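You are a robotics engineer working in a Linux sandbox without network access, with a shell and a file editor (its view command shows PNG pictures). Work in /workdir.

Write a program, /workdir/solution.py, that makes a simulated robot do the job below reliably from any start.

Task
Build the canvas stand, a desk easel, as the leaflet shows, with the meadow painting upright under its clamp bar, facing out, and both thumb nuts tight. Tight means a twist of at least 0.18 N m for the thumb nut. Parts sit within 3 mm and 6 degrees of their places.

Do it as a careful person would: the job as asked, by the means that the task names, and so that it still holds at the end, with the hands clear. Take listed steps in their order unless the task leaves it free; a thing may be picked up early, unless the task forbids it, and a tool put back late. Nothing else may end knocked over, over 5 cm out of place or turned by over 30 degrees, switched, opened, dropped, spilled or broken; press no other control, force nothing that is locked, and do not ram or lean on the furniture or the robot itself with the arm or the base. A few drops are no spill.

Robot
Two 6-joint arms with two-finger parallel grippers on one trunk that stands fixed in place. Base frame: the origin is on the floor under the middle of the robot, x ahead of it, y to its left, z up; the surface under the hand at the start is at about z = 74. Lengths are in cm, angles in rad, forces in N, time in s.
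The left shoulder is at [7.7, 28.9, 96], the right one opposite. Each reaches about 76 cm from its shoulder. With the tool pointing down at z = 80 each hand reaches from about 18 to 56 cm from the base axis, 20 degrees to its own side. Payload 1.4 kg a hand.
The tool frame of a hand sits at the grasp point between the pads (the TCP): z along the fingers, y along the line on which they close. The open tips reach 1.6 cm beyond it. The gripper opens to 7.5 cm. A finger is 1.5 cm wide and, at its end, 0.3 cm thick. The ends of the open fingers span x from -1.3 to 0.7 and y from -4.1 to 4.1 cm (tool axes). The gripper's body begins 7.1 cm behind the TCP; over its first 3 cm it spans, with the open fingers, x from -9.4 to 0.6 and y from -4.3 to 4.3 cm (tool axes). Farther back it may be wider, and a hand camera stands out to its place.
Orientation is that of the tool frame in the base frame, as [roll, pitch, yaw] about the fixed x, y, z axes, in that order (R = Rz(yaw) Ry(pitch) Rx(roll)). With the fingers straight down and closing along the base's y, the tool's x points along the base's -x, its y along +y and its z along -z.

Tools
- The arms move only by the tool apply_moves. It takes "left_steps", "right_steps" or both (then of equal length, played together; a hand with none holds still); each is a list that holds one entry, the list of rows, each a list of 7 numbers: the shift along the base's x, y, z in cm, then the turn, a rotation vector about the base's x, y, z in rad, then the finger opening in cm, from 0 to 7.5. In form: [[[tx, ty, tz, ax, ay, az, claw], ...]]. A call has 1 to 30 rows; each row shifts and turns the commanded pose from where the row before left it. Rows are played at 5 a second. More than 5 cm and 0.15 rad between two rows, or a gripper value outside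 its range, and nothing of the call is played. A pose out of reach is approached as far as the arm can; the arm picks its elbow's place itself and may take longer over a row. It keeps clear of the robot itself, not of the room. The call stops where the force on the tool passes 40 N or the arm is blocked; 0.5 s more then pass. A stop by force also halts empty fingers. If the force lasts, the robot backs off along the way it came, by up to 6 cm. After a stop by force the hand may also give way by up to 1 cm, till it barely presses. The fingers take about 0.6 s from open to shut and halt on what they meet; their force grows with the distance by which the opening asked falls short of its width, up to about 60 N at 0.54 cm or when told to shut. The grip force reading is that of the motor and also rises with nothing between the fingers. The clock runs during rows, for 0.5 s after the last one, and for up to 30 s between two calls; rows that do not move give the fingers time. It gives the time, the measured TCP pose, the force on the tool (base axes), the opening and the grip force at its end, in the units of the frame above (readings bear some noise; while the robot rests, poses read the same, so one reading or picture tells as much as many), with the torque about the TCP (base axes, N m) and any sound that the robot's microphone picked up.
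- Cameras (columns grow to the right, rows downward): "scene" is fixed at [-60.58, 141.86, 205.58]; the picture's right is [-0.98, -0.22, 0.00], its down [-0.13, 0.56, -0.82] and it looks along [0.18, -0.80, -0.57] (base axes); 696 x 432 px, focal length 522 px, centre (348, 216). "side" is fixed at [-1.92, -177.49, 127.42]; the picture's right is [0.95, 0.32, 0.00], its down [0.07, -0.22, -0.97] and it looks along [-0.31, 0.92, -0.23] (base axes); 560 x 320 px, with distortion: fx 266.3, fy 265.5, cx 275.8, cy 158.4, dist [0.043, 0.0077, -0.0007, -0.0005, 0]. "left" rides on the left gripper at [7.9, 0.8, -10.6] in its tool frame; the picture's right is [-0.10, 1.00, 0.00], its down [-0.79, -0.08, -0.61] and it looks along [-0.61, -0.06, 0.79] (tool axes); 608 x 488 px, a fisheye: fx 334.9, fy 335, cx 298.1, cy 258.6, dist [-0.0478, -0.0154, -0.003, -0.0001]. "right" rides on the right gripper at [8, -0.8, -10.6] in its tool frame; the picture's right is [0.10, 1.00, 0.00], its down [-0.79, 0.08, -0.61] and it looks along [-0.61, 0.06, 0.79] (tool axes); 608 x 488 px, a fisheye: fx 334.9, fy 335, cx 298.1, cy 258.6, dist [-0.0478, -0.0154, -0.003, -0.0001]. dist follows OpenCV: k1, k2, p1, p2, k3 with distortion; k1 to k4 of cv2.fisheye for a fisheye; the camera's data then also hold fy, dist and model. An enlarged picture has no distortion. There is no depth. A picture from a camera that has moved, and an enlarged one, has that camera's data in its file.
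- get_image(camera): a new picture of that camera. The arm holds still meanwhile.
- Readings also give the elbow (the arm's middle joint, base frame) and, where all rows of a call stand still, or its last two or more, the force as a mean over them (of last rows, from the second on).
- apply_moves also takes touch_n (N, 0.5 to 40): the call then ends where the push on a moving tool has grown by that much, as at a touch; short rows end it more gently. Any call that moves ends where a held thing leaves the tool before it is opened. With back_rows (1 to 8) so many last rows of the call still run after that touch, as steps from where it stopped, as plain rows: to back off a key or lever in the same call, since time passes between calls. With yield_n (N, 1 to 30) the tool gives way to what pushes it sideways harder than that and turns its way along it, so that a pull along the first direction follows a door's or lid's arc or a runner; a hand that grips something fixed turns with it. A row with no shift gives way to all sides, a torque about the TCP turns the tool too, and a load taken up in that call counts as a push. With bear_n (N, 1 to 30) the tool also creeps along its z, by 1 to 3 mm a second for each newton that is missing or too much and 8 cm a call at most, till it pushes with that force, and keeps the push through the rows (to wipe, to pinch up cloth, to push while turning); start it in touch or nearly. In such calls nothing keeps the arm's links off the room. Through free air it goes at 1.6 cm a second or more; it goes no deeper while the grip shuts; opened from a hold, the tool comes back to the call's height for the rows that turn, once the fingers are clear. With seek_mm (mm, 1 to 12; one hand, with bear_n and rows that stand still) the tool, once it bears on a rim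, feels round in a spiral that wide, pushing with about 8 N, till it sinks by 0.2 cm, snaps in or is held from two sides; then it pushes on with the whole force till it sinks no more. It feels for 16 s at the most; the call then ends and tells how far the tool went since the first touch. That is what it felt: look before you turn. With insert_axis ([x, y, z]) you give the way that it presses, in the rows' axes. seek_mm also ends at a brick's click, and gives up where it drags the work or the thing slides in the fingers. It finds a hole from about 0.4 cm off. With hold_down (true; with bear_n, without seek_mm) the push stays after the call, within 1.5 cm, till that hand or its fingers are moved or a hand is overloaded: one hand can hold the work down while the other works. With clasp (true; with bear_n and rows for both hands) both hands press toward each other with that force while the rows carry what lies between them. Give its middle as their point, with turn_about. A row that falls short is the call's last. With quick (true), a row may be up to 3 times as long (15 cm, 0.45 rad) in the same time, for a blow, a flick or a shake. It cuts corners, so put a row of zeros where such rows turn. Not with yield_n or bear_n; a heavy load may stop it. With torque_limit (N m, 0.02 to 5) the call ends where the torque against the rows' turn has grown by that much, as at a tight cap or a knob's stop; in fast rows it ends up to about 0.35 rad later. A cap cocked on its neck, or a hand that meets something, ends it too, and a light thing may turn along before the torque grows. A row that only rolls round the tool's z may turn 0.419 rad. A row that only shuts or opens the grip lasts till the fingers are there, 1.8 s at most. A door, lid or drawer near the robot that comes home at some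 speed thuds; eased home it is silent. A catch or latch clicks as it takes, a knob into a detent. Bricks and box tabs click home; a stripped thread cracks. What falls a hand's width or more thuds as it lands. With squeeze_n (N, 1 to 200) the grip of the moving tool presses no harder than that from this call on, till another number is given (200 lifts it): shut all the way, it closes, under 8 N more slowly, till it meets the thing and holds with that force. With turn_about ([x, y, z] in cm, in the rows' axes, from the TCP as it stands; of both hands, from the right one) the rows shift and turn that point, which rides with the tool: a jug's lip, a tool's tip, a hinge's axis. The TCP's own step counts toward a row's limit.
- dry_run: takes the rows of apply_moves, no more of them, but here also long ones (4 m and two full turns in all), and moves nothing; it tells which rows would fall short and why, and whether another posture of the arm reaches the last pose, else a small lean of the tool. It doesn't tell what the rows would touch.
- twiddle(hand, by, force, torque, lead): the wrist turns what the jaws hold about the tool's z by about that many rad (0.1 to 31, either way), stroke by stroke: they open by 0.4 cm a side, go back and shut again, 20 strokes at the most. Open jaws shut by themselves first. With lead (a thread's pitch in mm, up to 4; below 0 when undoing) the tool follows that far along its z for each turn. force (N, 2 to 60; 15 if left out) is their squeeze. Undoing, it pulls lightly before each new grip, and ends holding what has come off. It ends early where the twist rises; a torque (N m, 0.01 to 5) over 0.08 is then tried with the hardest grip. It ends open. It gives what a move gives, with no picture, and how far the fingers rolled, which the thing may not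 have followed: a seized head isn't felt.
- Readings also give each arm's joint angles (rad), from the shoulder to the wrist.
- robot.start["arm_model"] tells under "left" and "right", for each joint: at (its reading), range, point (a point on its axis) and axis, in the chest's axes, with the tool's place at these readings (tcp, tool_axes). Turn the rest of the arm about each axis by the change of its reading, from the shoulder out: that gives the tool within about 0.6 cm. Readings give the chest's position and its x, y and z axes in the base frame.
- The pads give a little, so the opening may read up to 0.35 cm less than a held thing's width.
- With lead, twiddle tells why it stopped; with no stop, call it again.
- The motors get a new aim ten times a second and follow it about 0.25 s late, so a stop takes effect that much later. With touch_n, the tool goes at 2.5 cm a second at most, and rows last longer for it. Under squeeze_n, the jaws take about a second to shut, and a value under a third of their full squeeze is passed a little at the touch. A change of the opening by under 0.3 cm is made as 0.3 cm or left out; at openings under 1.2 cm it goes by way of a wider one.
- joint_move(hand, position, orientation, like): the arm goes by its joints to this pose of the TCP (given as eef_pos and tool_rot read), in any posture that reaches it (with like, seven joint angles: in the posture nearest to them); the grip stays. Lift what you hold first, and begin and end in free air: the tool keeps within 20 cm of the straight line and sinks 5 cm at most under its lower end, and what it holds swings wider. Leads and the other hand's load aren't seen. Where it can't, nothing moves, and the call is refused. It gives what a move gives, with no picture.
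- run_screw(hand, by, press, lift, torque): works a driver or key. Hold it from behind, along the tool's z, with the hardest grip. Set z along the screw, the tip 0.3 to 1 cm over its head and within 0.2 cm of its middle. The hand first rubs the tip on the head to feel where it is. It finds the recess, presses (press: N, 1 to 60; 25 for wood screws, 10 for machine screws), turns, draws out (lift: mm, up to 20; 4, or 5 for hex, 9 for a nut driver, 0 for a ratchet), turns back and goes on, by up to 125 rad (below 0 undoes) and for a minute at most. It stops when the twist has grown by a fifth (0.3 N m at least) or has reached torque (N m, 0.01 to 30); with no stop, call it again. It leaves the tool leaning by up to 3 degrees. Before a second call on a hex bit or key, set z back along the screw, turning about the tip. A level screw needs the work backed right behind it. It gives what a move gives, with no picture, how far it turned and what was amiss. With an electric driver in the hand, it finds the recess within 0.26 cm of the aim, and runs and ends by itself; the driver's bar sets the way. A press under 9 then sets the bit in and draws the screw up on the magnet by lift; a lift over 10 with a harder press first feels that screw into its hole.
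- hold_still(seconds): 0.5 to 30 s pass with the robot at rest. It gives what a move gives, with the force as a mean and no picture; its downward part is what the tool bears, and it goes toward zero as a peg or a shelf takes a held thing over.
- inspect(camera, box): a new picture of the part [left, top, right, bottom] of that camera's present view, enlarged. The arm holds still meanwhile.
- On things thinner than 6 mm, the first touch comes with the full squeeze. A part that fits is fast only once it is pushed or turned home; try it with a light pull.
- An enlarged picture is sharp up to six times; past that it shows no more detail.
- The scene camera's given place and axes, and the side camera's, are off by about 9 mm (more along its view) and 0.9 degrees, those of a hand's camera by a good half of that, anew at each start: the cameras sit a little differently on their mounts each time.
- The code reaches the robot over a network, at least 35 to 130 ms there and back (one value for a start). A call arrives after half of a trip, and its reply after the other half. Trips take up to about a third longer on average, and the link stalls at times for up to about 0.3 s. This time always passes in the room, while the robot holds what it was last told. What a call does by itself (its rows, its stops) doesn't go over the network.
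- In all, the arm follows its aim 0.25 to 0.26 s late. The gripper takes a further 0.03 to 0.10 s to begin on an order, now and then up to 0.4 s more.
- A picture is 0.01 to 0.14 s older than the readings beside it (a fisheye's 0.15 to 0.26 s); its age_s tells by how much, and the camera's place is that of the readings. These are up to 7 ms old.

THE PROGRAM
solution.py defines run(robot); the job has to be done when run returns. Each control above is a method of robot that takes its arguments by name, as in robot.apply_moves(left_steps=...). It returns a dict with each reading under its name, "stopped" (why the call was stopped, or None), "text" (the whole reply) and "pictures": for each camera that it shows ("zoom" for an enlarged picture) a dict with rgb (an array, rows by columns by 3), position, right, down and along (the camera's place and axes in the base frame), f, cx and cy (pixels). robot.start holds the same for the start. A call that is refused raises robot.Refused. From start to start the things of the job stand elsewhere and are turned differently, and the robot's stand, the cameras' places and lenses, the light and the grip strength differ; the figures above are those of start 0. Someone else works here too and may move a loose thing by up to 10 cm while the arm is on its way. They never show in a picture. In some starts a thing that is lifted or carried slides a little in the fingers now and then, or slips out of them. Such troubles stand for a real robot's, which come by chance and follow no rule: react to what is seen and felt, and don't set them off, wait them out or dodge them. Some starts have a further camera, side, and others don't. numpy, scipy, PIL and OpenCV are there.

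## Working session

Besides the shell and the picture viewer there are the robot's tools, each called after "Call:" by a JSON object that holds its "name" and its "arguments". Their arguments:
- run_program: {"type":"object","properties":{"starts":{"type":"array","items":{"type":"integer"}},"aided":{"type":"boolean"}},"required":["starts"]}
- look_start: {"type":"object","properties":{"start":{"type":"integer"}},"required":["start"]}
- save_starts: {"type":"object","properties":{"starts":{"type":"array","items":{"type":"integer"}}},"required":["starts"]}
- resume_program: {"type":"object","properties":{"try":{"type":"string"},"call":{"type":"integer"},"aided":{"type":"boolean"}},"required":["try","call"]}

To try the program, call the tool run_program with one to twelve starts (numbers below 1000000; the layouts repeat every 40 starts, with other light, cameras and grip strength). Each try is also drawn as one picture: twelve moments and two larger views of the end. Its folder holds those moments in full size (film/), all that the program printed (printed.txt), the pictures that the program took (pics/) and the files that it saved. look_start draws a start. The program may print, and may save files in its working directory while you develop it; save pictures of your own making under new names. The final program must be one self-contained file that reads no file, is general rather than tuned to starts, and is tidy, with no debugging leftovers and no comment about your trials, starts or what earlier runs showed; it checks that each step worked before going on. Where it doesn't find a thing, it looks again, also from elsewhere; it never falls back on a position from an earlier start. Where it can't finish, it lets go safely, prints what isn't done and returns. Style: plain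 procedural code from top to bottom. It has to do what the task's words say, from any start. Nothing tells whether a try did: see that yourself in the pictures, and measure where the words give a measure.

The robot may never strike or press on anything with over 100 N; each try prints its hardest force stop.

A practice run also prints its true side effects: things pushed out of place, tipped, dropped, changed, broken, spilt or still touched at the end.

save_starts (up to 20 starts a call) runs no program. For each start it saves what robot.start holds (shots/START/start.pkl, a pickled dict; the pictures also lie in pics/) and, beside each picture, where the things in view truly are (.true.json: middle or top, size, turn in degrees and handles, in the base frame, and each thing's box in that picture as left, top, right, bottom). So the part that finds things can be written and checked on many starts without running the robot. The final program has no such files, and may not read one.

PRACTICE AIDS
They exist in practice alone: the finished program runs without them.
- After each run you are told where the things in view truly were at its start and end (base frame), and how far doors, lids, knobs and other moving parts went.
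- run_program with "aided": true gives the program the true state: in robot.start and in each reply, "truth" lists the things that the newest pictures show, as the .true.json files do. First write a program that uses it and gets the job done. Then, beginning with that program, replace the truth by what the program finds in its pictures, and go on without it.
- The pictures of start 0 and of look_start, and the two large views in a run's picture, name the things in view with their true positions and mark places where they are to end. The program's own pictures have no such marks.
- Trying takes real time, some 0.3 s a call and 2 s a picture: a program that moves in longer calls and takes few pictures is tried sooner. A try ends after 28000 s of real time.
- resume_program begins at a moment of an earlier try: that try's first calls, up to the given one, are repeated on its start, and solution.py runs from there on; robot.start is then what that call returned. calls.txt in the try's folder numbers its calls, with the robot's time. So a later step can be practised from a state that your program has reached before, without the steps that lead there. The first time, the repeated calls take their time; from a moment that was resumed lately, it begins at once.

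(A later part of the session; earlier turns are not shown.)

```bash
cd /workdir; cat src/6_planning.py src/6b_grips.py src/7_motion.py
```

```text
# ------------------------------------------------------------------------------------ reach and room

TRUNK = shape([box(at(3, 0, 82), (28, 87, 10), None), box(at(-5, 0, 100), (10, 10, 120), None),
               box(at(6, 30, 94), (11, 11, 16), None), box(at(6, -30, 94), (11, 11, 16), None),
               box(at(65, 76, 88), (60, 16, 28), None), box(at(65, -76, 88), (60, 16, 28), None)])
BALL_SLACK = np.r_[0.3 * (HAND_BALLS[:, 4] == 0), [0.8] * len(ARM_BALLS)]
FLOOR_CREDIT = np.r_[0.15 * (HAND_BALLS[:, 2] > 0), [0] * len(ARM_BALLS)]  # fingertips may go nearer to the table
OUTER_BALLS = np.r_[np.arange(len(HAND_BALLS)), np.arange(4, len(ARM_BALLS)) + len(HAND_BALLS)]
HORIZON = 4.0
HOME = {hand: np.array([0.55 * SIDE[hand], -0.55, 1.95, 1.25, 0, 0]) for hand in HANDS}


def reach(hand, T):
    """True joint angles for tool poses, and the room (about in rad) that is left to the arm's limits."""
    offsets, _, flange = S.x[ARM_SLOT[hand]].reshape(6, 6)[:3]
    joints, stretch = arm_joints(true_root(hand), T @ inv(nudge(flange)))
    read = joints - offsets
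    return joints, np.minimum(np.minimum(read - JOINT_LOW, JOINT_HIGH - read).min(-1), stretch / 5)


def layout(*without):
    """Shapes and world poses of the things that lie or stand about."""
    return [(form_of(name), where(name)) for name, thing in S.things.items()
            if name not in without and thing.parent not in (*HANDS, *without)]


def stand_before(name, site):
    """Shapes and world poses of the stand at a site, as it is when this part's turn comes."""
    earlier = list(SEATS)[:list(SEATS).index(name)] if name in SEATS else []
    return [(form_of("base"), site)] + [(form_of(part), site @ SEATS[part][0]) for part in earlier]


def gap_to(form, T, points, radii=0.0):
    """How far balls stay from a thing, up to the horizon."""
    radii, gaps = np.broadcast_to(radii, points.shape[:-1]), np.full(points.shape[:-1], HORIZON)
    near = length(points - placed(T, form.middle[None])) < form.reach + HORIZON + radii
    gaps[near] = np.minimum(depth_to(T @ form.poses, form.half, form.corner, points[near]).min(0) - radii[near], HORIZON)
    return gaps.min(-1)


def arm_gap(hand, joints, opening, world):
    """How far an arm stays from the table, the trunk and the things."""
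    centres, radii = ball_centres(hand, joints, opening)[..., OUTER_BALLS, :], (BALL_RADII + BALL_SLACK)[OUTER_BALLS]
    gaps = [(centres[..., 2] - TABLE_Z - radii + FLOOR_CREDIT[OUTER_BALLS]).min(-1), gap_to(TRUNK, EYE, centres, radii)]
    return np.minimum.reduce(gaps + [gap_to(form, T, centres, radii) for form, T in world])


def thing_gap(name, poses, world):
    """How far a thing in each of these poses stays from the trunk and the other things."""
    form = form_of(name)
    skin = placed(poses, form.skin[::2])
    gaps = gap_to(TRUNK, EYE, skin)
    for other, T in world:
        near = length(placed(poses, form.middle[None]) - placed(T, other.middle[None]))[..., 0] \
            < form.reach + other.reach + HORIZON
        if near.any():
            theirs = placed(inv(poses[near]) @ T, other.skin[::3])
            gaps[near] = np.minimum.reduce([gaps[near], gap_to(other, T, skin[near]), gap_to(form, EYE, theirs)])
    return gaps


def bulk(hand, joints, load=True):
    """An arm and what it holds as balls: centres and radii."""
    centres = [ball_centres(hand, joints, S.arm[hand].opening)]
    for name in children(hand) if load else ():
        centres.append(placed(true_frames(hand, joints)[-1] @ S.things[name].pose, form_of(name).skin[::6]))
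    centres = np.concatenate(centres, -2)
    return centres, np.r_[BALL_RADII, np.zeros(centres.shape[-2] - len(BALL_RADII))]


def balls_gap(mine, my_radii, theirs, their_radii):
    squares = dot(mine, mine)[..., None] + dot(theirs, theirs)[..., None, :] - 2 * mine @ np.swapaxes(theirs, -1, -2)
    return ((np.sqrt(np.maximum(squares, 0)) - their_radii).min(-1) - my_radii).min(-1)


def mutual_gap(hand, joints, others):
    """How far an arm stays from the other arm in any of the given postures."""
    mine = bulk(hand, joints)
    return np.minimum.reduce([balls_gap(*mine, *bulk(OTHER[hand], other)) for other in np.atleast_2d(others)])


def travel_gap(hand, joints, world):
    """The least gap of an arm with its load in these postures."""
    gaps = np.minimum(arm_gap(hand, joints, S.arm[hand].opening, world),
                      mutual_gap(hand, joints, true_joints(OTHER[hand])) - 2)
    for name in children(hand):
        poses = true_frames(hand, joints)[-1] @ S.things[name].pose
        skin = placed(poses, form_of(name).skin[::3])
        links = ball_centres(hand, joints, 0)[..., len(HAND_BALLS):len(HAND_BALLS) + 9, :]
        gaps = np.minimum.reduce([gaps, thing_gap(name, poses, world), skin[..., 2].min(-1) - TABLE_Z,
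                                  length(skin[..., None, :] - links[..., None, :, :]).min((-1, -2)) - 4.5])
    return gaps


def route(hand, goal, margin=2.5):
    """Joint waypoints from where the arm is to the goal, clear of everything; None if none is found."""
    world, start = layout(), true_joints(hand)
    ends = travel_gap(hand, np.array([start, goal]), world)

    def free(a, b):
        way = np.linspace(a, b, int(np.abs(b - a).max() / 0.025) + 2)
        need = np.minimum.reduce([margin + 0 * way[:, 0], ends[0] - 0.3 + 6 * np.abs(way - start).max(1),
                                  ends[1] - 0.3 + 6 * np.abs(way - goal).max(1)])
        return all((travel_gap(hand, way[part], world) >= need[part]).all()
                   for part in (slice(2, None, 5), slice(None)) if len(way[part]))

    def effort(a, b):
        return length((a - b) * (1.5, 1.5, 1.2, 0.7, 0.7, 0.5))

    if free(start, goal):
        return np.array([goal])
    count = 500
    vias = start + S.random.uniform(0, 1, (count, 1)) * (goal - start) + S.random.uniform(0, 1, (count, 1)) * (
        S.random.normal(size=(count, 6)) * 0.6 - (0, 0.7, 0, 0, 0, 0))
    vias = np.clip(vias, JOINT_LOW + 0.2 + (0, 0.4, 0.5, 0, 0, 0), JOINT_HIGH - 0.2)
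    vias = vias[travel_gap(hand, vias, world) > margin + 0.5]
    onward, backward = [], []
    for via in vias[np.argsort(effort(start, vias) + effort(vias, goal))][:150:2]:
        reached, reaches = free(start, via), free(via, goal)
        if reached and reaches:
            return np.array([via, goal])
        onward += [via] * reached
        backward += [via] * reaches
    pairs = sorted(((a, b) for a in onward for b in backward), key=lambda pair: effort(*pair))
    for a, b in pairs[:40]:
        if free(a, b):
            return np.array([a, b, goal])
    return None


# ------------------------------------------------------------------------------------ grips

HAND_GAP = 2.5
PLAY, RELEASE = 1.8, 1.2  # the fingers open this much wider than a thing, to take it and to leave it
SQUEEZE = {"nut": 30, "cup": 15, "painting": 30}
ALL_ROUND = np.arange(24) * PI / 12
FROM_ABOVE = PI + np.arange(8) * PI / 18


def grips_across(axis, width, anchors, angles=ALL_ROUND, aside=PAD[0]):
    """Tool poses that close along one axis of a thing, with the pads' tips at the anchors."""
    k, angle, spin = grid(range(len(anchors[0])), angles, (0, PI))
    across = (turn(2, -PI / 2), EYE, turn(0, PI / 2))[axis]
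    poses = at(*np.array(anchors)[:, k]) @ across @ turn(1, angle) @ turn(2, spin) @ at(-aside, 0, -PAD[2])
    return poses, np.full(len(poses), float(width))


def with_raised(form, poses, width):
    """Adds the same grips raised as far as the table demands, for each way the thing can lie."""
    T = np.array(form.lies)[:, None] @ poses
    height = placed(T, gripper_points(width + PLAY))[..., 2] - (BALL_RADII + BALL_SLACK - FLOOR_CREDIT)[:len(HAND_BALLS)]
    lift = TABLE_Z + 0.45 - height.min(-1)
    keep = (np.abs(T[..., 2, 1]) < 0.1) & (lift > 0.05) & (lift < 1.3)
    raised = inv(np.array(form.lies))[:, None] @ at(z=lift) @ T
    return np.concatenate([poses, raised[keep]]), np.r_[width, np.broadcast_to(width, keep.shape)[keep]]


def grip_set(kind, weight, *groups):
    """All grips of a thing that give the pads enough hold, each with a cost for its weakness."""
    form, squeeze = SHAPES[kind], SQUEEZE.get(kind, 55)
    poses, width = with_raised(form, *(np.concatenate(parts) for parts in zip(*groups)))
    x, z = grid(np.arange(-1.1, 0.6, 0.2), np.arange(-1.1, 1.6, 0.2))
    pad = np.stack([x, 0 * x, z], -1)
    touch = np.ones((len(poses), len(pad)), bool)
    for side in (-1, 1):
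        points = placed(poses @ at(y=side * (width / 2 - 0.15)), pad)
        touch &= depth_to(form.poses, form.half, form.corner, points).min(-2) < 0
    count = touch.sum(1) + 1e-9
    centre = touch @ pad / count[:, None]
    radius = (touch * length(pad - centre[:, None])).sum(1) / count + 1e-3
    lever = length((placed(inv(poses), form.middle[None])[:, 0] - centre) * (1, 0, 1))
    cost = 10 / count + weight * lever / (radius * squeeze)
    palm = gap_to(form, EYE, placed(poses, gripper_points(np.minimum(width + PLAY, 7.5))), HAND_BALLS[:, 3])
    keep = (count > 15) & (cost < 1.8) & (palm > 0.6)
    return SimpleNamespace(pose=poses[keep], width=width[keep], cost=cost[keep], least=0.35,
                           number=np.arange(keep.sum()))


def bar_grips(kind, weight, places):
    form = SHAPES[kind]
    (_, wide, thick), (_, y, z) = 2 * form.half[0], form.poses[0][:3, 3]
    return grip_set(kind, weight, grips_across(1, wide, grid(places, [y], [z])), grips_across(2, thick, grid(places, [y], [z])))


def all_grips():
    socket_tops = placed(RISE, np.array([[-6, 0, -2.2], [6, 0, -2.2]])).T
    return {
        "base": grip_set("base", 4, grips_across(0, 3.6, socket_tops)),
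        "upright": grip_set("upright", 0.25, grips_across(0, 2.0, grid([0], [0], (6, 8, 10.5))),
                            grips_across(0, 1.4, grid([0], [0], (14, 19))), grips_across(1, 1.2, grid([0], [0], (8, 15)))),
        "ledge": bar_grips("ledge", 1.0, (-8.8, -7.8, -4, 0, 4, 7.8, 8.8)),
        "back rail": bar_grips("back rail", 0.45, (0, 3.5, 5.5, 6.7)),
        "clamp bar": bar_grips("clamp bar", 0.8, (-6.7, -4, 0, 4, 6.7)),
        "head rail": bar_grips("head rail", 0.3, (0, 3.5, 6.7)),
        "nut": grip_set("nut", 0.3, grips_across(1, 2.6, grid([0], [0], [1.1]), FROM_ABOVE, 0),
                        grips_across(1, 2.6, grid([0], [0], [0.9]), ALL_ROUND[:10:3], 0), grips_across(2, 1.4, grid([0], [0], [0.7]))),
        "cup": grip_set("cup", 0.3, grips_across(1, 3.7, grid([0], [0], (2.1, 3)), ALL_ROUND[:13]),
                        grips_across(2, 4.2, grid([0], [0], [2.1]))),
        "painting": grip_set("painting", 0.8, grips_across(1, 1.6, grid((-7, -3, 0, 3, 7), [0], (10.9, 11.7))),
                             grips_across(1, 1.6, grid((-7.5, 7.5), [0], (5.5, 8.5))), grips_across(1, 1.6, grid((-4, 4), [0], [1.6]))),
    }


GRIPS = all_grips()


def few(grips, extra, count=None):
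    """A varied handful of the cheapest grips, with an extra cost added."""
    cost = grips.cost + extra
    k = np.argsort(cost + S.random.uniform(0, 0.6, len(cost)))[:np.isfinite(cost).sum()][:count]
    return SimpleNamespace(pose=grips.pose[k], width=grips.width[k], cost=cost[k], least=grips.least, number=grips.number[k])


def present_grip(name):
    """The grip that a hand has on a thing; it is judged less strictly than one that is only planned."""
    return SimpleNamespace(pose=inv(S.things[name].pose)[None], width=np.array([S.arm[S.things[name].parent].opening]),
                           cost=np.zeros(1), least=0.02, number=np.zeros(1, int))


def backed(T, distance, upward=0.8):
    """Tool poses drawn back and up from a grip, in the plane of the fingers."""
    y, z = T[..., :3, 1], T[..., :3, 2]
    return at(*np.moveaxis(distance * unit(upward * (Z - y * y[..., 2:]) - z), -1, 0)) @ T


def path_cost(hand, poses, opening, world, least):
    """Cost of taking the tool through each column of poses; infinite where it cannot go.
    Without a world only the arm's reach is judged."""
    joints, room = reach(hand, poses)
    room = np.where(np.abs(np.diff(joints, axis=0)).max(0).max(-1) < 1.2, room.min(0), 0)
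    cost = np.where(room > least / 6, 0.08 / np.maximum(room, 0.05), np.inf)
    for station in joints if world is not None else ():
        left = np.isfinite(cost)
        gap = arm_gap(hand, station[left], np.broadcast_to(np.minimum(opening, 7.5), cost.shape)[left], world)
        cost[left] += np.where(gap > least, 0.3 / len(joints) / np.maximum(gap, 0.3), np.inf)
    return cost


def table_cost(hand, name, T, world, grips):
    """Cost of picking up or putting down a thing at T, for each twin turn and grip."""
    poses = T[..., None, None, :, :] @ form_of(name).twins[:, None] @ grips.pose
    cost = path_cost(hand, np.stack([poses, backed(poses, 5), at(z=4.5) @ poses]), grips.width + PLAY, world, grips.least)
    return cost + np.where(np.abs(poses[..., 2, 1]) < 0.15, 0, np.inf)


TIPS = np.arange(8) * 0.14


def tipping(T, grip, angle, share):
    """Tool poses that tip the painting, standing at T, toward the robot by an angle while the fingers close.
    The hand keeps its own tilt; the painting turns about the near edge of its rest until the two agree."""
    facing = np.sign(T[0, 1])
    hinge, pads = at(0, -3 * facing, -REST_FLOOR), at(*np.moveaxis(placed(grip, PAD[None])[..., 0, :], -1, 0))
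    return (T @ hinge @ turn(0, facing * angle * share) @ inv(hinge)
            @ pads @ turn(0, facing * angle * (1 - share)) @ inv(pads) @ grip)


def tipping_cost(hand, T, world, grips):
    """Cost of taking the painting out of its rest, for each angle of tipping and grip."""
    first, last = (tipping(T, grips.pose, TIPS[:, None], share) for share in (0, 1))
    poses = np.stack([first, backed(first, 5), last, last @ inv(grips.pose) @ at(z=4.5) @ grips.pose])
    cost = path_cost(hand, poses, grips.width + PLAY + 3 * TIPS[:, None], world, grips.least)
    from_above = (grips.pose[:, 2, 2] < -0.8) & (grips.pose[:, 2, 3] > 11)
    return cost + np.where(from_above | (TIPS[:, None] == 0), 2.5 * TIPS[:, None], np.inf)


def seat_path(name):
    """Poses, relative to its seat, that a part passes on its way there; the first is the seat itself."""
    entry = SEATS[name][1][0]
    if KINDS[name] == "nut":
        return at(z=[THREAD, THREAD, 1, 1.2, entry + 1]) @ turn(2, np.array([0, -0.9, 0, 0.9, 0]))
    return at(y=-2.5 * (name == "painting") * np.array([0, 0, 1]), z=[0, entry / 2, entry + 3])


def seat_cost(hand, name, base, world, grips):
    """Cost of mounting a part on the base, for each twin turn and grip."""
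    path = (base @ SEATS[name][0] @ seat_path(name))[:, None, None] @ form_of(name).twins[:, None] @ grips.pose
    screwed = KINDS[name] == "nut"
    cost = path_cost(hand, np.concatenate([backed(path[:1], 2 if screwed else 5), path]), grips.width + RELEASE, world, grips.least)
    lever = np.abs(placed(grips.pose, PAD[None])[:, 0, 0]) * (name in BARS)
    unfit = (screwed & (grips.pose[:, 2, 2] > -0.99)) | (lever * (name == "head rail") > 4.5)
    return cost + np.where(unfit, np.inf, (0.15 + 0.15 * S.setbacks) * lever)


def hands_gap(mine, my_width, theirs, their_width):
    """About how far apart two hands stay with these grips, as one comes in and the other leaves."""
    some = slice(len(HAND_BALLS) - 1, 0, -3)
    a, b = ([placed(poses @ at(z=back), gripper_points(width + PLAY)[..., some, :]) for back in (0, -5)]
            for poses, width in ((mine, my_width), (theirs, their_width)))
    return np.minimum.reduce([balls_gap(a[i], HAND_BALLS[some, 3], b[j], HAND_BALLS[some, 3])
                              for i, j in ((0, 0), (0, 1), (1, 0))]) - 0.5


def air_poses(name, count):
    """Random poses of a thing in the air between the arms."""
    poses = at(*S.random.uniform((26, -28, 88), (54, 28, 118), (count, 3)).T)
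    poses[:, :3, :3] = Rotation.from_quat(S.random.normal(size=(count, 4))).as_matrix()
    return poses @ at(*-form_of(name).middle)


def pass_costs(name, giver, offered, asked):
    """Rough cost of passing a thing on, for each offered grip, twin turn and asked grip."""
    poses, theirs = air_poses(name, 1200), form_of(name).twins[:, None] @ asked.pose
    reached = np.array([reach(OTHER[giver], T @ theirs)[1] > 0.13 for T in poses[:, None, None]], np.float32)
    costs = np.full((len(offered.cost), *theirs.shape[:2]), np.inf)
    for k, (grip, width) in enumerate(zip(offered.pose, offered.width)):
        shared = reached[reach(giver, poses @ grip)[1] > 0.13].sum(0) + 1e-3
        gap = hands_gap(grip, width, theirs, asked.width)
        costs[k] = np.where((gap > HAND_GAP) & (shared > 1), 1 / np.maximum(gap, 1) + 2 / np.sqrt(shared), np.inf)
    return costs + asked.cost


def plan_handover(name, giver, offered, asked):
    """Where in the air the other hand can take a thing over.  Returns the cost, the giver's grip number,
    the thing's pose, and the twin turn and grip number of the taker."""
    if not len(offered.cost) or not len(asked.cost):
        return (np.inf,)
    form, taker, world, poses = form_of(name), OTHER[giver], layout(name), air_poses(name, 4000)
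    costs = pass_costs(name, giver, offered, asked) + offered.cost[:, None, None]
    order = np.argsort(costs + S.random.uniform(0, 0.7, costs.shape), None)[:min(20, np.isfinite(costs).sum())]
    if not len(order):
        return (np.inf,)
    a, twin, b = np.unravel_index(order, costs.shape)
    mine, theirs = (np.stack([grips, grips @ at(z=-5)]) for grips in (offered.pose[a], form.twins[twin] @ asked.pose[b]))
    total = costs[a, twin, b] + sum(path_cost(hand, poses[:, None] @ way[:, None], 0, None, 0.7)
                                    for hand, way in ((giver, mine), (taker, theirs)))
    for p, k in zip(*np.unravel_index(np.argsort(total, None)[:min(150, np.isfinite(total).sum())], total.shape)):
        my_joints, their_joints = reach(giver, poses[p] @ mine[:, k])[0], reach(taker, poses[p] @ theirs[:, k])[0]
        my_opening, their_opening = offered.width[a[k]] + PLAY, asked.width[b[k]] + PLAY
        gaps = balls_gap(ball_centres(giver, my_joints[:, None], my_opening), BALL_RADII,
                         ball_centres(taker, their_joints, their_opening), BALL_RADII)
        if min(gaps.min(), arm_gap(giver, my_joints, my_opening, world).min(), arm_gap(taker, their_joints, their_opening, world).min(),
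               thing_gap(name, poses[p][None], world)[0], placed(poses[p], form.skin)[:, 2].min() - TABLE_Z - 3) > HAND_GAP:
            return total[p, k], offered.number[a[k]], poses[p], twin[k], asked.number[b[k]]
    return (np.inf,)


# ------------------------------------------------------------------------------------ moving and looking

def note(reply):
    S.reply = reply
    for hand in HANDS:
        if hand + "_joint angles" in reply:
            note_joints(hand, read_joints(reply, hand))
            S.arm[hand].opening = reply[hand + "_grip_width"]
    return reply


def check_holds():
    for hand in HANDS:
        for name in children(hand):
            if S.arm[hand].opening < S.arm[hand].hold - 0.6:
                forget(name)
                raise Trouble(f"the {name} left the fingers")


def play(hand, steps, **options):
    """Play rows of shift and turn.  Returns why they were cut short, or None."""
    rows = [[float(v) for v in (*step, S.arm[hand].claw)] for step in steps]
    for first in range(0, len(rows), 30):
        stopped = note(S.robot.apply_moves(**{hand + "_steps": [rows[first:first + 30]]}, **options))["stopped"]
        if stopped and children(hand):
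            note(S.robot.hold_still(seconds=0.5))
        check_holds()
        if stopped:
            return stopped
    return None


def follow(hand, path, pace=1.0, **options):
    """Move through true joint waypoints, counted from where the arm is; pace 1 is 3 cm a row."""
    arm, path = S.arm[hand], np.vstack([true_joints(hand), path])
    way = np.vstack([np.linspace(a, b, int(np.abs(b - a).max() / 0.01) + 2) for a, b in zip(path, path[1:])])
    way += arm.joints - path[0]
    poses = arm_frames(arm.root, way)[-1]
    far, angle = apart(poses[:-1], poses[1:])
    effort = np.r_[0, np.cumsum(np.maximum.reduce([far / 3, angle / 0.1, np.abs(np.diff(way, axis=0)).max(1) / 0.12]))]
    count = int(effort[-1] / pace) + 1
    speeds = np.r_[0.4, 0.7, np.ones(count - 1), 0.6, 0.3] if count > 3 else np.ones(count)
    marks = np.r_[0, np.cumsum(speeds)] / speeds.sum() * effort[-1]
    poses = arm_frames(arm.root, np.stack([np.interp(marks, effort, angles) for angles in way.T], 1))[-1]
    steps = np.hstack([np.diff(poses[:, :3, 3], axis=0), step_of(poses[1:] @ inv(poses[:-1]))[:, :3]])
    return play(hand, np.vstack([steps, np.zeros((1 + (count > 3), 6))]), **options)


def straight(hand, goal, pace=0.5, start=None, **options):
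    """One straight move of the tool toward a true pose, reckoned from where it is or from a given start."""
    start = where(hand) if start is None else start
    far, angle = apart(start, goal)
    joints, room = reach(hand, between(start, goal, np.linspace(0, 1, int(max(far, 20 * angle)) + 2)))
    if room.min() < min(room[0], 0) - 0.06:
        raise Trouble(f"the {hand} hand cannot reach there")
    return follow(hand, joints[1:] - joints[0] + true_joints(hand), pace, **options)


def glide(hand, goal, pace=0.5, within=0.15, tries=3, tip=ZERO):
    """Move straight to a pose and trim what the soft joints leave over; tip is the point that counts."""
    for _ in range(tries):
        stopped = straight(hand, goal, pace)
        far, angle = apart(where(hand) @ at(*tip), goal @ at(*tip))
        if stopped:
            raise Trouble(f"the {hand} hand was stopped: {stopped}")
        if far < within and angle < 0.003 + within / 12:
            break
    return far


def travel(hand, goal, pace=1.0):
    """Go to true joint angles by a free way; the other arm makes room if it has to."""
    other = OTHER[hand]
    for attempt in range(4):
        blocked = mutual_gap(hand, np.linspace(true_joints(hand), goal, 12), true_joints(other)).min() < 5
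        crossed = SIDE[hand] * (true_frames(hand, goal)[-1] - where(other))[1, 3] < 0
        if (blocked or crossed or attempt) and not children(other) and np.abs(true_joints(other) - HOME[other]).max() > 0.2:
            way = route(other, HOME[other])
            if way is not None:
                follow(other, way, 1.3)
        way = route(hand, goal, 2.5 if attempt < 2 else 1.2)
        if way is not None:
            stopped = follow(hand, way, pace if children(hand) else 1.3)
            for name in children(hand):
                loosen(name, slack(name) / 4)
            if np.abs(true_joints(hand) - goal).max() < 0.12:
                return
            if stopped:
                raise Trouble(f"the {hand} hand was stopped: {stopped}")
    raise Trouble(f"no free way was found for the {hand} hand")


def set_claw(hand, opening, squeeze=200):
    S.arm[hand].claw = float(np.clip(opening, 0, 7.5))
    play(hand, np.zeros((1, 6)), squeeze_n=squeeze)


def snap(hand, focus=None, radius=None):
    """A picture from a hand's camera; with a focus, an enlarged one of the ball round that point."""
    if focus is None:
        return prepare(hand, S.robot.get_image(camera=hand)["pictures"][hand])
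    lens, seen = S.robot.start["pictures"][hand], placed(inv(camera_chain(hand, S.x)[0]), focus[None])[0]
    half = int(np.clip(lens["f"] * radius / length(seen), 50, 200))
    u, v = np.clip(project(lens, seen), half, np.array(lens["rgb"].shape[1::-1]) - half - 1).astype(int).tolist()
    return prepare(hand, S.robot.inspect(camera=hand, box=[u - half, v - half, u + half, v + half])["pictures"]["zoom"])


def chart_table(pic):
    """Add what a picture shows of the table top to its map."""
    seen = placed(inv(camera_chain(pic.hand, S.x)[0]), S.floor)
    spots = cell(pic, project(pic.lens, seen))
    shown = (pic.cover[spots] > 100) & (seen[:, 2] > 0) & ~claimed(pic, S.things)[spots]
    S.grey_votes += shown * (pic.odds[0][spots] - 0.6)


def table_margin(points):
    """How far points lie inside the table's outline."""
    top = cv2.morphologyEx((S.grey_votes > 0.1).reshape(MAP_CELLS).astype(np.uint8), cv2.MORPH_OPEN, np.ones((5, 5)))
    _, labels, stats, _ = cv2.connectedComponentsWithStats(top)
    inside = S.floor[labels.ravel() == 1 + stats[1:, cv2.CC_STAT_AREA].argmax(), :2]
    corners = cv2.convexHull(inside.astype(np.float32))[:, 0]
    inward = unit(np.roll(corners, -1, 0) - corners)[:, ::-1] * (-1, 1)
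    return (points[..., :2] @ inward.T - dot(corners, inward)).min(-1)


MAP_CELLS = (85, 151)
```

```bash
cd /workdir; cat src/8_steps.py
```

```text
# ------------------------------------------------------------------------------------ finding things

def gaze(hand, eye, target, roll):
    """Tool poses that put the hand's camera at the eye with the target in the free part of its picture."""
    outward = unit((eye - S.arm[hand].root[:3, 3]) * (1, 1, 0))
    return aimed(eye, target - eye, -Z - outward) @ turn(2, roll) @ turn(1, 0.28) @ at(*-S.arm[hand].mount[:3, 3])


def look(hand, focus=None, radius=None):
    """Take a picture and update the belief.  A thing that is missing from its place is searched for."""
    pic = snap(hand, focus, radius)
    pic.shares = absorb(pic)
    for name, share in pic.shares.items():
        thing = S.things[name]
        if share > GOOD + 0.1:
            thing.trust = min(thing.trust + 1, 2)
        elif share < 0.3 and thing.parent == "table" and focus is None and shown_share(pic, name) > (0.2 if children(name) else 0.5):
            thing.trust -= 1 + (share < 0.12)
            if thing.trust < 0 and not children(name):
                forget(name)
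    if focus is None:
        search(pic, [name for name in KINDS if name not in S.things or S.things[name].trust <= 0])
        chart_table(pic)
    return pic


def search(pic, names):
    for name in names:
        if name != "rest":
            discover(pic, name, name in S.handled)
        elif "painting" in S.things and "painting" not in S.handled:
            settle(pic, name, where("painting") @ at(z=-REST_FLOOR))


def viewpoints(hand, points, distances, heights, busy):
    """Postures, best first, from which a hand's camera sees the points while the other arm is in the busy postures."""
    count, focus = 2500, points.mean(0)
    bearing, height, far, roll = S.random.uniform(*zip((-PI, PI), heights, distances, (-1.5, 1.5)), (count, 4)).T
    eyes = focus + far[:, None] * np.stack([np.cos(bearing) * np.cos(height), np.sin(bearing) * np.cos(height), np.sin(height)], -1)
    joints, room = reach(hand, gaze(hand, eyes, focus, roll))
    keep = np.nonzero(room > 0.12)[0][:400]
    keep = keep[arm_gap(hand, joints[keep], S.arm[hand].opening, layout()) > 2.6]
    keep = keep[mutual_gap(hand, joints[keep], busy) > 4.5]
    balls, solids, scores = ball_centres(OTHER[hand], busy[0], S.arm[OTHER[hand]].opening), scenery(S.x), []
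    for eye in eyes[keep]:
        sight = unit(points - eye)
        ahead = np.minimum((balls - eye) @ sight.T, length(points - eye))
        covered = (length(eye + ahead[..., None] * sight - balls[:, None]) < BALL_RADII[:, None] + 0.2).any(0)
        scores.append(np.mean(~covered & ~hidden(solids, eye, points - 1.5 * sight)))
    return joints[keep], eyes[keep], np.array(scores) + 0.1 * np.minimum(room[keep], 0.3)


def go_to_best(hand, postures, scores):
    """Move to the best posture that has a free way; tells whether there was one."""
    for k in np.argsort(-scores)[:4]:
        way = route(hand, postures[k])
        if way is not None:
            follow(hand, way, 1.3)
            return True
    return False


def view(place):
    """Look at a place from above, with a hand that is free."""
    for hand in sorted(HANDS, key=lambda hand: -SIDE[hand] * place[1] + S.random.normal(0, 12)):
        if not children(hand):
            set_claw(hand, 7.5)
            points = np.maximum(place, (0, -99, TABLE_Z + 1.5)) + S.random.uniform(-4, 4, (12, 3)) * (1, 1, 0)
            postures, eyes, scores = viewpoints(hand, points, (25, 48), (0.6, 1.5), true_joints(OTHER[hand])[None])
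            if go_to_best(hand, postures, scores + S.random.uniform(0, 0.3, len(scores))):
                return look(hand)
    return None


def find(name):
    """See to it that a thing's place is known, looking from more and more places."""
    for attempt in range(24):
        if name in S.things and S.things[name].trust > 0:
            return
        if name in S.things:
            view(middle_of(name))
        elif name in S.last_seen and attempt < 5:
            view(np.append(S.random.normal(S.last_seen[name][:2], 3 * attempt), TABLE_Z))
        else:
            view(np.array([(68, 36, 54)[attempt % 3], (-30, 0, 30, -45, -12, 15, 45)[attempt % 7], TABLE_Z]))
    raise Trouble(f"the {name} was not found")


def survey():
    """Look over the table from several sides with each hand, to find the things and to learn the arms' errors."""
    for hand in HANDS:
        pic = prepare(hand, S.robot.start["pictures"][hand])
        commit(*fit(pic, [hand], S.x, (28, 20, 14, 9, 6, 4, 3, 2))[:2])
        follow(hand, [true_joints(hand) - (0, 0.15, 0.05, 0, 0, 0)])
    views = (((20, 14, 113), (50, 5), 0), ((22, 30, 116), (68, 20), 0), ((26, 44, 110), (44, 36), 0.1),
             ((36, 26, 116), (45, 5), 1.0), ((28, 0, 108), (48, -12), -0.6), ((34, 8, 114), (52, 16), -1.3),
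             ((20, 22, 100), (58, 0), 0.4))
    for hand in HANDS:
        go_to_best(OTHER[hand], [HOME[OTHER[hand]]], np.zeros(1))
        for eye, target, roll in views:
            mirror = np.array([1, SIDE[hand], 1])
            joints = reach(hand, gaze(hand, eye * mirror, (*target, TABLE_Z) * mirror, roll * SIDE[hand]))[0]
            if go_to_best(hand, [np.clip(joints, JOINT_LOW + 0.12, JOINT_HIGH - 0.12)], np.zeros(1)):
                look(hand)


# ------------------------------------------------------------------------------------ handling things

def holder(name):
    """The hand that holds a thing, or None."""
    return S.things[name].parent if name in S.things and S.things[name].parent in HANDS else None


def tool_for(name, T):
    """The tool pose that brings a held thing to T."""
    return T @ inv(S.things[name].pose)


def close_on(hand, name, twin, k, tip=0.0):
    """Bring the open fingers round a thing by sight and close them, with its grip number k."""
    grips, resting = GRIPS[KINDS[name]], not holder(name)
    grip, width = grips.pose[k], grips.width[k]
    retwin(name, form_of(name).twins[twin])
    planned = tipping(where(name), grip, tip, 0)
    away = backed(planned, 5, 0.8 * resting)
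    set_claw(hand, width + PLAY + 3 * tip)
    travel(hand, reach(hand, away)[0])
    for distance in (0.8, 0):
        share = look(hand).shares.get(name, 1)
        goal = tipping(where(name), grip, tip, 0) if name in S.things else EYE
        far, angle = apart(goal, planned)
        if max(far / 1.5, angle / 0.2) > (1 if resting else 2) or (share < 0.35 and distance and resting):
            if name in S.things:
                S.things[name].trust = min(S.things[name].trust, int(share > GOOD))
            glide(hand, away, tries=1)
            raise Trouble(f"the {name} is not where it was")
        glide(hand, backed(goal, distance, 0.8 * resting), tip=PAD)
    S.handled.add(name)
    T = where(name)
    for share in (0.2, 0.4, 0.6, 0.8, 1) if tip else ():
        S.arm[hand].claw = width + 0.9 + 3.2 * tip * (1 - share)
        straight(hand, tipping(T, grip, tip, share), 0.15)
    set_claw(hand, 0, SQUEEZE.get(KINDS[name], 200))
    if not -0.5 < S.arm[hand].opening - width < 0.3:
        set_claw(hand, width + PLAY + 3 * tip)
        loosen(name, slack(name))
        glide(hand, away, tries=1)
        look(hand)
        raise Trouble(f"the fingers did not close on the {name}")
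    offset = step_of(inv(where(hand)) @ where(name) @ grip) * (0, 1, 0, 1, 0, 1) * (tip == 0)
    put(name, hand, where(hand) @ nudge(offset) @ inv(grip), np.zeros((6, 6)))
    S.arm[hand].hold = S.arm[hand].opening
    loosen(name, slack(name) / 4 + shifted(spread(0.025, 0.05), grip))


def take(hand, name, way, k):
    """Pick a thing up; way is the number of its twin turn or, for the painting, of the angle of tipping."""
    if name == "painting":
        close_on(hand, name, 0, k, TIPS[way])
        glide(hand, tool_for(name, where(name) @ at(z=4.5)), 0.2, tries=1)
    else:
        close_on(hand, name, way, k)
        glide(hand, at(z=4.5) @ where(hand), tries=1)
    look(hand)


def hand_over(name, T, twin, k):
    """Hold a thing out at T and take it with the other hand."""
    giver = holder(name)
    travel(giver, reach(giver, tool_for(name, T))[0])
    look(giver)
    close_on(OTHER[giver], name, twin, k)
    set_claw(giver, S.arm[giver].opening + PLAY)
    glide(giver, where(giver) @ at(z=-5), tries=1)
    look(OTHER[giver])


def let_go(name, parent, T, covariance):
    """Open the fingers, leave the thing at T to its new parent and draw the hand back."""
    hand = holder(name)
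    put(name, parent, T, covariance)
    set_claw(hand, S.arm[hand].opening + RELEASE + 0.1)
    glide(hand, backed(where(hand), 5), tries=1)
    return look(hand)


def put_down(name, spot):
    """Set a held thing on the table."""
    hand = holder(name)
    spot = spot @ form_of(name).twins[table_cost(hand, name, spot, layout(), present_grip(name)).argmin()]
    travel(hand, reach(hand, tool_for(name, at(z=4.5) @ spot))[0])
    for height in (0.8, 0):
        look(hand)
        if height and thing_gap(name, spot[None], layout())[0] < 0.5:
            raise Trouble(f"the place for the {name} is taken")
        glide(hand, tool_for(name, at(z=height) @ spot), 0.3, tries=1 + (height > 0))
    lie = at(*(middle_of(name) - placed(spot, form_of(name).middle[None])[0])[:2]) @ spot
    let_go(name, "table", lie, table_spread(lie, 0.05, 0.4))


def free_spots(name, world):
    """Random poses in which a thing could lie on the table, clear of everything else."""
    form, count = form_of(name), 6000
    x, y, yaw = S.random.uniform((22, -58, -PI), (66, 58, PI), (count, 3)).T
    if name == "base":
        x[::4], y[::4] = S.random.normal(S.site[:2, 3], 2.5, (count // 4, 2)).T
    lies = np.array(form.lies)[np.maximum(S.random.integers(-2 * len(form.lies), len(form.lies), count), 0)]
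    spots = at(x, y) @ turn(2, yaw) @ lies
    spots = spots[table_margin(placed(spots, form.skin[::9])).min(-1) > (-2 if name == "base" else 0.5)]
    for other in world:
        spots = spots[gap_to(*other, placed(spots, form.skin[::9])) > 1.5]
    return spots[thing_gap(name, spots, world) > 1.5][:1500 // max(3, len(form.twins))]


def cheapest(name, spots, world, options):
    """For each spot the least cost at which one of the hands' grips can be used there, and that hand and grip."""
    totals, choices = [np.full((len(spots), 1), np.inf)], [(None, 0)]
    for hand, grips in options.items():
        if len(grips.cost) and len(spots):
            totals.append(table_cost(hand, name, spots, world, grips).min(1) + grips.cost)
            choices += [(hand, k) for k in grips.number]
    totals = np.hstack(totals)
    return totals.min(1), [choices[k] for k in totals.argmin(1)]


def plan_move(name, offered, wanted):
    """Where on the table to put a thing, held with an offered grip, so that a wanted or at least a better grip
    can be taken.  Returns the cost, the hand, its grip number and the spot."""
    world, form, grips = layout(name), form_of(name), GRIPS[KINDS[name]]
    later = world + (stand_before(name, S.site) if name != "base" else [])
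    spots, offered = free_spots(name, later), {hand: few(offered[hand], 0, 18) for hand in offered}
    upright = np.array([table_cost(hand, name, at(36, 30 * SIDE[hand]) @ form.lies[0], [], grips).min(0) for hand in HANDS]).min(0)
    asked = {hand: few(grips, wanted[hand] + np.where(np.isfinite(upright), 0, np.inf), 16) for hand in HANDS}
    handy = 8 + 6 * (1 - (spots @ inv(form.lies[0]))[:, 2, 2]) + 0.1 * length(spots[:, :2, 3] - (36, 0))
    for now, then, keep in ((None, None, 60), (world, later, 1)):
        first, choices = cheapest(name, spots, now, offered)
        total = first + np.minimum(cheapest(name, spots, then, asked)[0], handy) + 0.1 * (HORIZON - thing_gap(name, spots, later))
        order = np.argsort(total)[:min(keep, np.isfinite(total).sum())]
        if not len(order):
            return (np.inf,)
        spots, handy, choice = spots[order], handy[order], choices[order[0]]
    return total.min(), *choice, spots[0]


def pick_costs(name, world):
    """For each hand the cost of picking the thing up where it is, for each way and grip."""
    grips, T = GRIPS[KINDS[name]], where(name)
    luck = S.random.uniform(0, 0.03 + 0.15 * S.setbacks, len(grips.cost))
    return {hand: luck + (tipping_cost(hand, T, world, grips) if name == "painting" else table_cost(hand, name, T, world, grips))
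            for hand in HANDS}


def can_take(name, world):
    return min(picks.min() for picks in pick_costs(name, world).values()) < np.inf


def can_pass(name):
    return KINDS[name] not in ("base", "nut", "cup")


def by_either_hand(name, wanted):
    """Costs of grips that are wanted or from which the thing can be passed on to a wanted one."""
    grips, costs = GRIPS[KINDS[name]], dict(wanted)
    for hand in HANDS if can_pass(name) else ():
        asked = few(grips, wanted[OTHER[hand]], 24)
        if len(asked.cost):
            costs[hand] = np.minimum(costs[hand], 1.5 + pass_costs(name, hand, grips, asked).min((1, 2)))
    return costs


def next_move(name, offered, wanted):
    """The best way on for a thing that is not held with a wanted grip: (cost, hand, grip number, action, arguments)."""
    grips, plans = GRIPS[KINDS[name]], []
    for steps in range(3 if name == "painting" else 2):
        wanted = by_either_hand(name, wanted) if steps else wanted
        for hand in offered if can_pass(name) else ():
            cost, *plan = plan_handover(name, hand, offered[hand], few(grips, wanted[OTHER[hand]], 100))
            plans += [(cost, hand, plan[0], hand_over, plan[1:])] if plan else []
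        if steps and name != "painting":
            cost, *plan = plan_move(name, offered, wanted)
            plans += [(cost + 0.5, *plan[:2], put_down, plan[2:])] if plan else []
        if plans:
            return min(plans, key=lambda plan: plan[0])
    return (np.inf,)


def fetch(name, use):
    """Get a thing into a hand with a grip that suits its use, passing or moving it about if need be.
    use(hand, grips) gives the cost of each grip."""
    grips = GRIPS[KINDS[name]]
    for _ in range(10):
        hand = holder(name)
        if hand and use(hand, present_grip(name)).min() < np.inf:
            return
        if not hand:
            find(name)
        wanted = {hand: use(hand, grips).min(0) for hand in HANDS}
        if min(costs.min() for costs in wanted.values()) == np.inf:
            break
        if hand:
            cost, *plan = next_move(name, {hand: present_grip(name)}, wanted)
            if not plan:
                break
            plan[2](name, *plan[3])
            continue
        picks = pick_costs(name, layout(name))
        best = min(((picks[hand].min(0) + grips.cost + wanted[hand])[k], hand, k) for hand in HANDS for k in range(len(grips.cost)))
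        if best[0] > 2.5:
            cost, *plan = next_move(name, {hand: few(grips, picks[hand].min(0), 100) for hand in HANDS}, wanted)
            best = (cost, *plan[:2]) if cost + 0.7 < best[0] else best
        if best[0] < np.inf:
            take(best[1], name, picks[best[1]][:, best[2]].argmin(), best[2])
        else:
            drag(name)
    raise Trouble(f"no suitable grip was found for the {name}")


def fingertip_poses(name, count):
    """Random tool poses in which the shut fingers touch the top of a thing."""
    solid, half = where(name) @ form_of(name).poses[0], form_of(name).half[0]
    spots = placed(solid, np.maximum(half - 2.7, 0) * S.random.uniform(-1, 1, (count, 3)))
    spots[:, 2] = solid[2, 3] + np.abs(solid[2, :3]) @ half
    bearing, tilt, roll = S.random.uniform((-PI, 0, -PI), (PI, 1.35, PI), (count, 3)).T
    poses = turn(2, bearing) @ turn(1, PI - tilt) @ turn(2, roll)
    tips = placed(poses, gripper_points(0)[:6])
    poses[:, :3, 3] = spots - tips[np.arange(count), tips[..., 2].argmin(1)] + HAND_BALLS[0, 3] * Z
    return poses


def slides(name):
    """Shifts along which a thing can be slid over the table, and the cost of each for taking the thing afterwards."""
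    form, T, world = form_of(name), where(name), layout(name)
    far, heading = S.random.uniform((3, -PI), (26, PI), (900, 2)).T
    shifts = at(far * np.cos(heading), far * np.sin(heading))
    margins = table_margin(placed(np.concatenate([T[None], shifts @ T]), form.skin[::9])).min(-1)
    shifts = shifts[(margins[1:] > min(margins[0] - 0.3, 1)) & (length((shifts @ T)[:, :2, 3] - (30, 0)) < 42)]
    for share in np.linspace(0.1, 1, 10):
        gaps = thing_gap(name, (EYE + share * (shifts - EYE)) @ T, world)
        shifts = shifts[gaps > min(thing_gap(name, T[None], world)[0] - 0.2, 1)]
    shifts, grips = shifts[:120], few(GRIPS[KINDS[name]], 0, 300)
    picks = cheapest(name, (EYE + 0.85 * (shifts - EYE)) @ T, world, {hand: grips for hand in HANDS})[0]
    remote = 4 + 0.1 * length((shifts @ T)[:, :2, 3] - (40, 0)) + S.random.uniform(0, 0.5, len(shifts))
    return shifts, np.minimum(picks, remote) + 0.03 * length(shifts[:, :3, 3]) - 0.1 * thing_gap(name, shifts @ T, world)


def plan_drag(name):
    """The hand, tool pose and shift that best slide a thing to where it can be taken."""
    (shifts, costs), best = slides(name), (np.inf,)
    for hand in HANDS:
        poses = fingertip_poses(name, 30000)
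        poses = poses[reach(hand, poses)[1] > 0.06][:600]
        cost = path_cost(hand, np.stack([at(z=0.8) @ poses, at(z=4) @ poses]), 0, layout(), 0.35) + 0.6 * poses[:, 2, 2]
        order = np.argsort(cost)[:min(60, np.isfinite(cost).sum())]
        for k in np.argsort(costs)[:25] if len(order) else ():
            way = np.array([at(z=0.8) @ between(EYE, shifts[k], share) for share in (0.25, 0.5, 0.75, 1)] + [at(z=4) @ shifts[k]])
            total = costs[k] + cost[order] + path_cost(hand, way[:, None] @ poses[order], 0, layout(name), 0.35)
            best = min(best, (total.min(), hand, poses[order[total.argmin()]], shifts[k]), key=lambda plan: plan[0])
    if best[0] == np.inf:
        raise Trouble(f"the {name} is out of reach")
    return best[1:]


def drag(name):
    """Press a fingertip on a thing that no grip reaches and slide it over the table."""
    hand, touch, shift = plan_drag(name)
    before, press = middle_of(name), dict(bear_n=7 if name == "base" else 2, insert_axis=[0, 0, -1])
    set_claw(hand, 2.5)
    travel(hand, reach(hand, at(z=4) @ touch)[0])
    if look(hand).shares.get(name, 1) < 0.35 or name not in S.things or length(middle_of(name) - before) > 1.5:
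        return
    set_claw(hand, 0)
    glide(hand, at(*(middle_of(name) - before + 0.2 * Z)) @ touch, 0.3, tries=2)
    play(hand, np.zeros((8, 6)), **press)
    start, slid = where(hand), np.zeros(2)
    for _ in range(3):
        if length(shift[:2, 3] - slid) > 1:
            straight(hand, at(*shift[:2, 3] - slid) @ where(hand), 0.25, **press)
            slid = (where(hand) - start)[:2, 3]
    after, height = at(*slid) @ where(name), where(hand)[2, 3]
    put(name, "table", after, table_spread(after, 0.3, 2))
    S.things[name].trust = 0
    for _ in range(3):
        if where(hand)[2, 3] < height + 4:
            straight(hand, at(z=height + 5.5 - where(hand)[2, 3]) @ where(hand))
    set_claw(hand, 2.5)
    look(hand)


# ------------------------------------------------------------------------------------ the building site

FIXED = ("leaflet", "painting", "rest")


def mounting_costs(name, site, world):
    return {hand: seat_cost(hand, name, site, world, GRIPS[KINDS[name]]).min(0) for hand in HANDS}


def loose_parts():
    return [name for name in SEATS if name != "painting" and name in S.things and S.things[name].parent == "table"]


def in_the_way(name, sites):
    return thing_gap("base", sites, [(form_of(name), where(name))]) < 1.6


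def choose_site():
    """A pose for the base where the arms can reach every seat, the studs above all."""
    x, y, swing, side = grid(np.arange(38, 51, 1.5), np.arange(10, 29, 2), (-0.12, 0, 0.12, 0.25, 0.4), (1, -1))
    sites = at(x, side * y, TABLE_Z) @ turn(2, PI / 2 - side * swing)
    fixed = [(form_of(name), where(name)) for name in FIXED if name in S.things]
    gap, margin = thing_gap("base", sites, fixed), table_margin(placed(sites, form_of("base").skin[::3])).min(-1)
    rough = 0.25 * (HORIZON - gap) + 0.4 * np.maximum(1 - margin, 0) + np.where((gap > 0.8) & (margin > -4), 0, np.inf)
    for name in loose_parts():
        rough += in_the_way(name, sites) * (0.5 + S.setbacks * S.random.uniform(0, 1))
    axial = few(GRIPS["nut"], np.where(GRIPS["nut"].pose[:, 2, 2] < -0.99, 0, np.inf), 1)
    for k in np.nonzero(np.isfinite(rough))[0]:
        rough[k] += sum(seat_cost(HANDS[int(side[k] < 0)], nut, sites[k], None, axial).min() for nut in ("nut 1", "nut 2"))
    best = (np.inf, None)
    for k in [k for s in (1, -1) for k in np.argsort(np.where(side == s, rough, np.inf))[:10:2] if np.isfinite(rough[k])]:
        cost = rough[k]
        for name in SEATS:
            world = fixed[:1 if name == "painting" else 3] + stand_before(name, sites[k])
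            wanted = mounting_costs(name, sites[k], world)
            cost += min((wanted[hand] + GRIPS[KINDS[name]].cost).min() for hand in HANDS)
            if name == "painting":
                cost += min(8, *(picks.min() for picks in pick_costs(name, world).values()))
        best = min(best, (cost, k), key=lambda option: option[0])
    if best[1] is None:
        raise Trouble("there is no room to build the stand within reach")
    return sites[best[1]]


def shut_in(name):
    """Whether a part can be picked up now but no longer once the stand is at its site."""
    return can_take(name, layout(name)) and not can_take(name, layout(name, "base") + stand_before(name, S.site))


def clear_site():
    """Move aside what lies on the site or would be shut in behind the stand."""
    for _ in range(14):
        names = [name for name in loose_parts() if in_the_way(name, S.site[None])[0] or shut_in(name)]
        if not names:
            return
        for name in names:
            picks = pick_costs(name, layout(name))
            wanted = by_either_hand(name, mounting_costs(name, S.site, stand_before(name, S.site)))
            cost, *plan = plan_move(name, {hand: few(GRIPS[KINDS[name]], picks[hand].min(0)) for hand in HANDS}, wanted)
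            if plan:
                hand, k, spot = plan
                take(hand, name, picks[hand][:, k].argmin(), k)
                put_down(name, spot)
                break
        else:
            break
    if any(in_the_way(name, S.site[None])[0] for name in loose_parts()):
        S.site = None
        raise Trouble("the place for the base could not be cleared")


def place_base():
    """Set the base at a site where the stand can be built."""
    for name in ("base", *SEATS):
        find(name)
    for _ in range(3):
        if not holder("base") and not can_take("base", layout("base")):
            drag("base")
            find("base")
    if S.site is None:
        S.site = choose_site()
    clear_site()
    fetch("base", lambda hand, grips: table_cost(hand, "base", S.site, layout("base"), grips))
    put_down("base", S.site)
```

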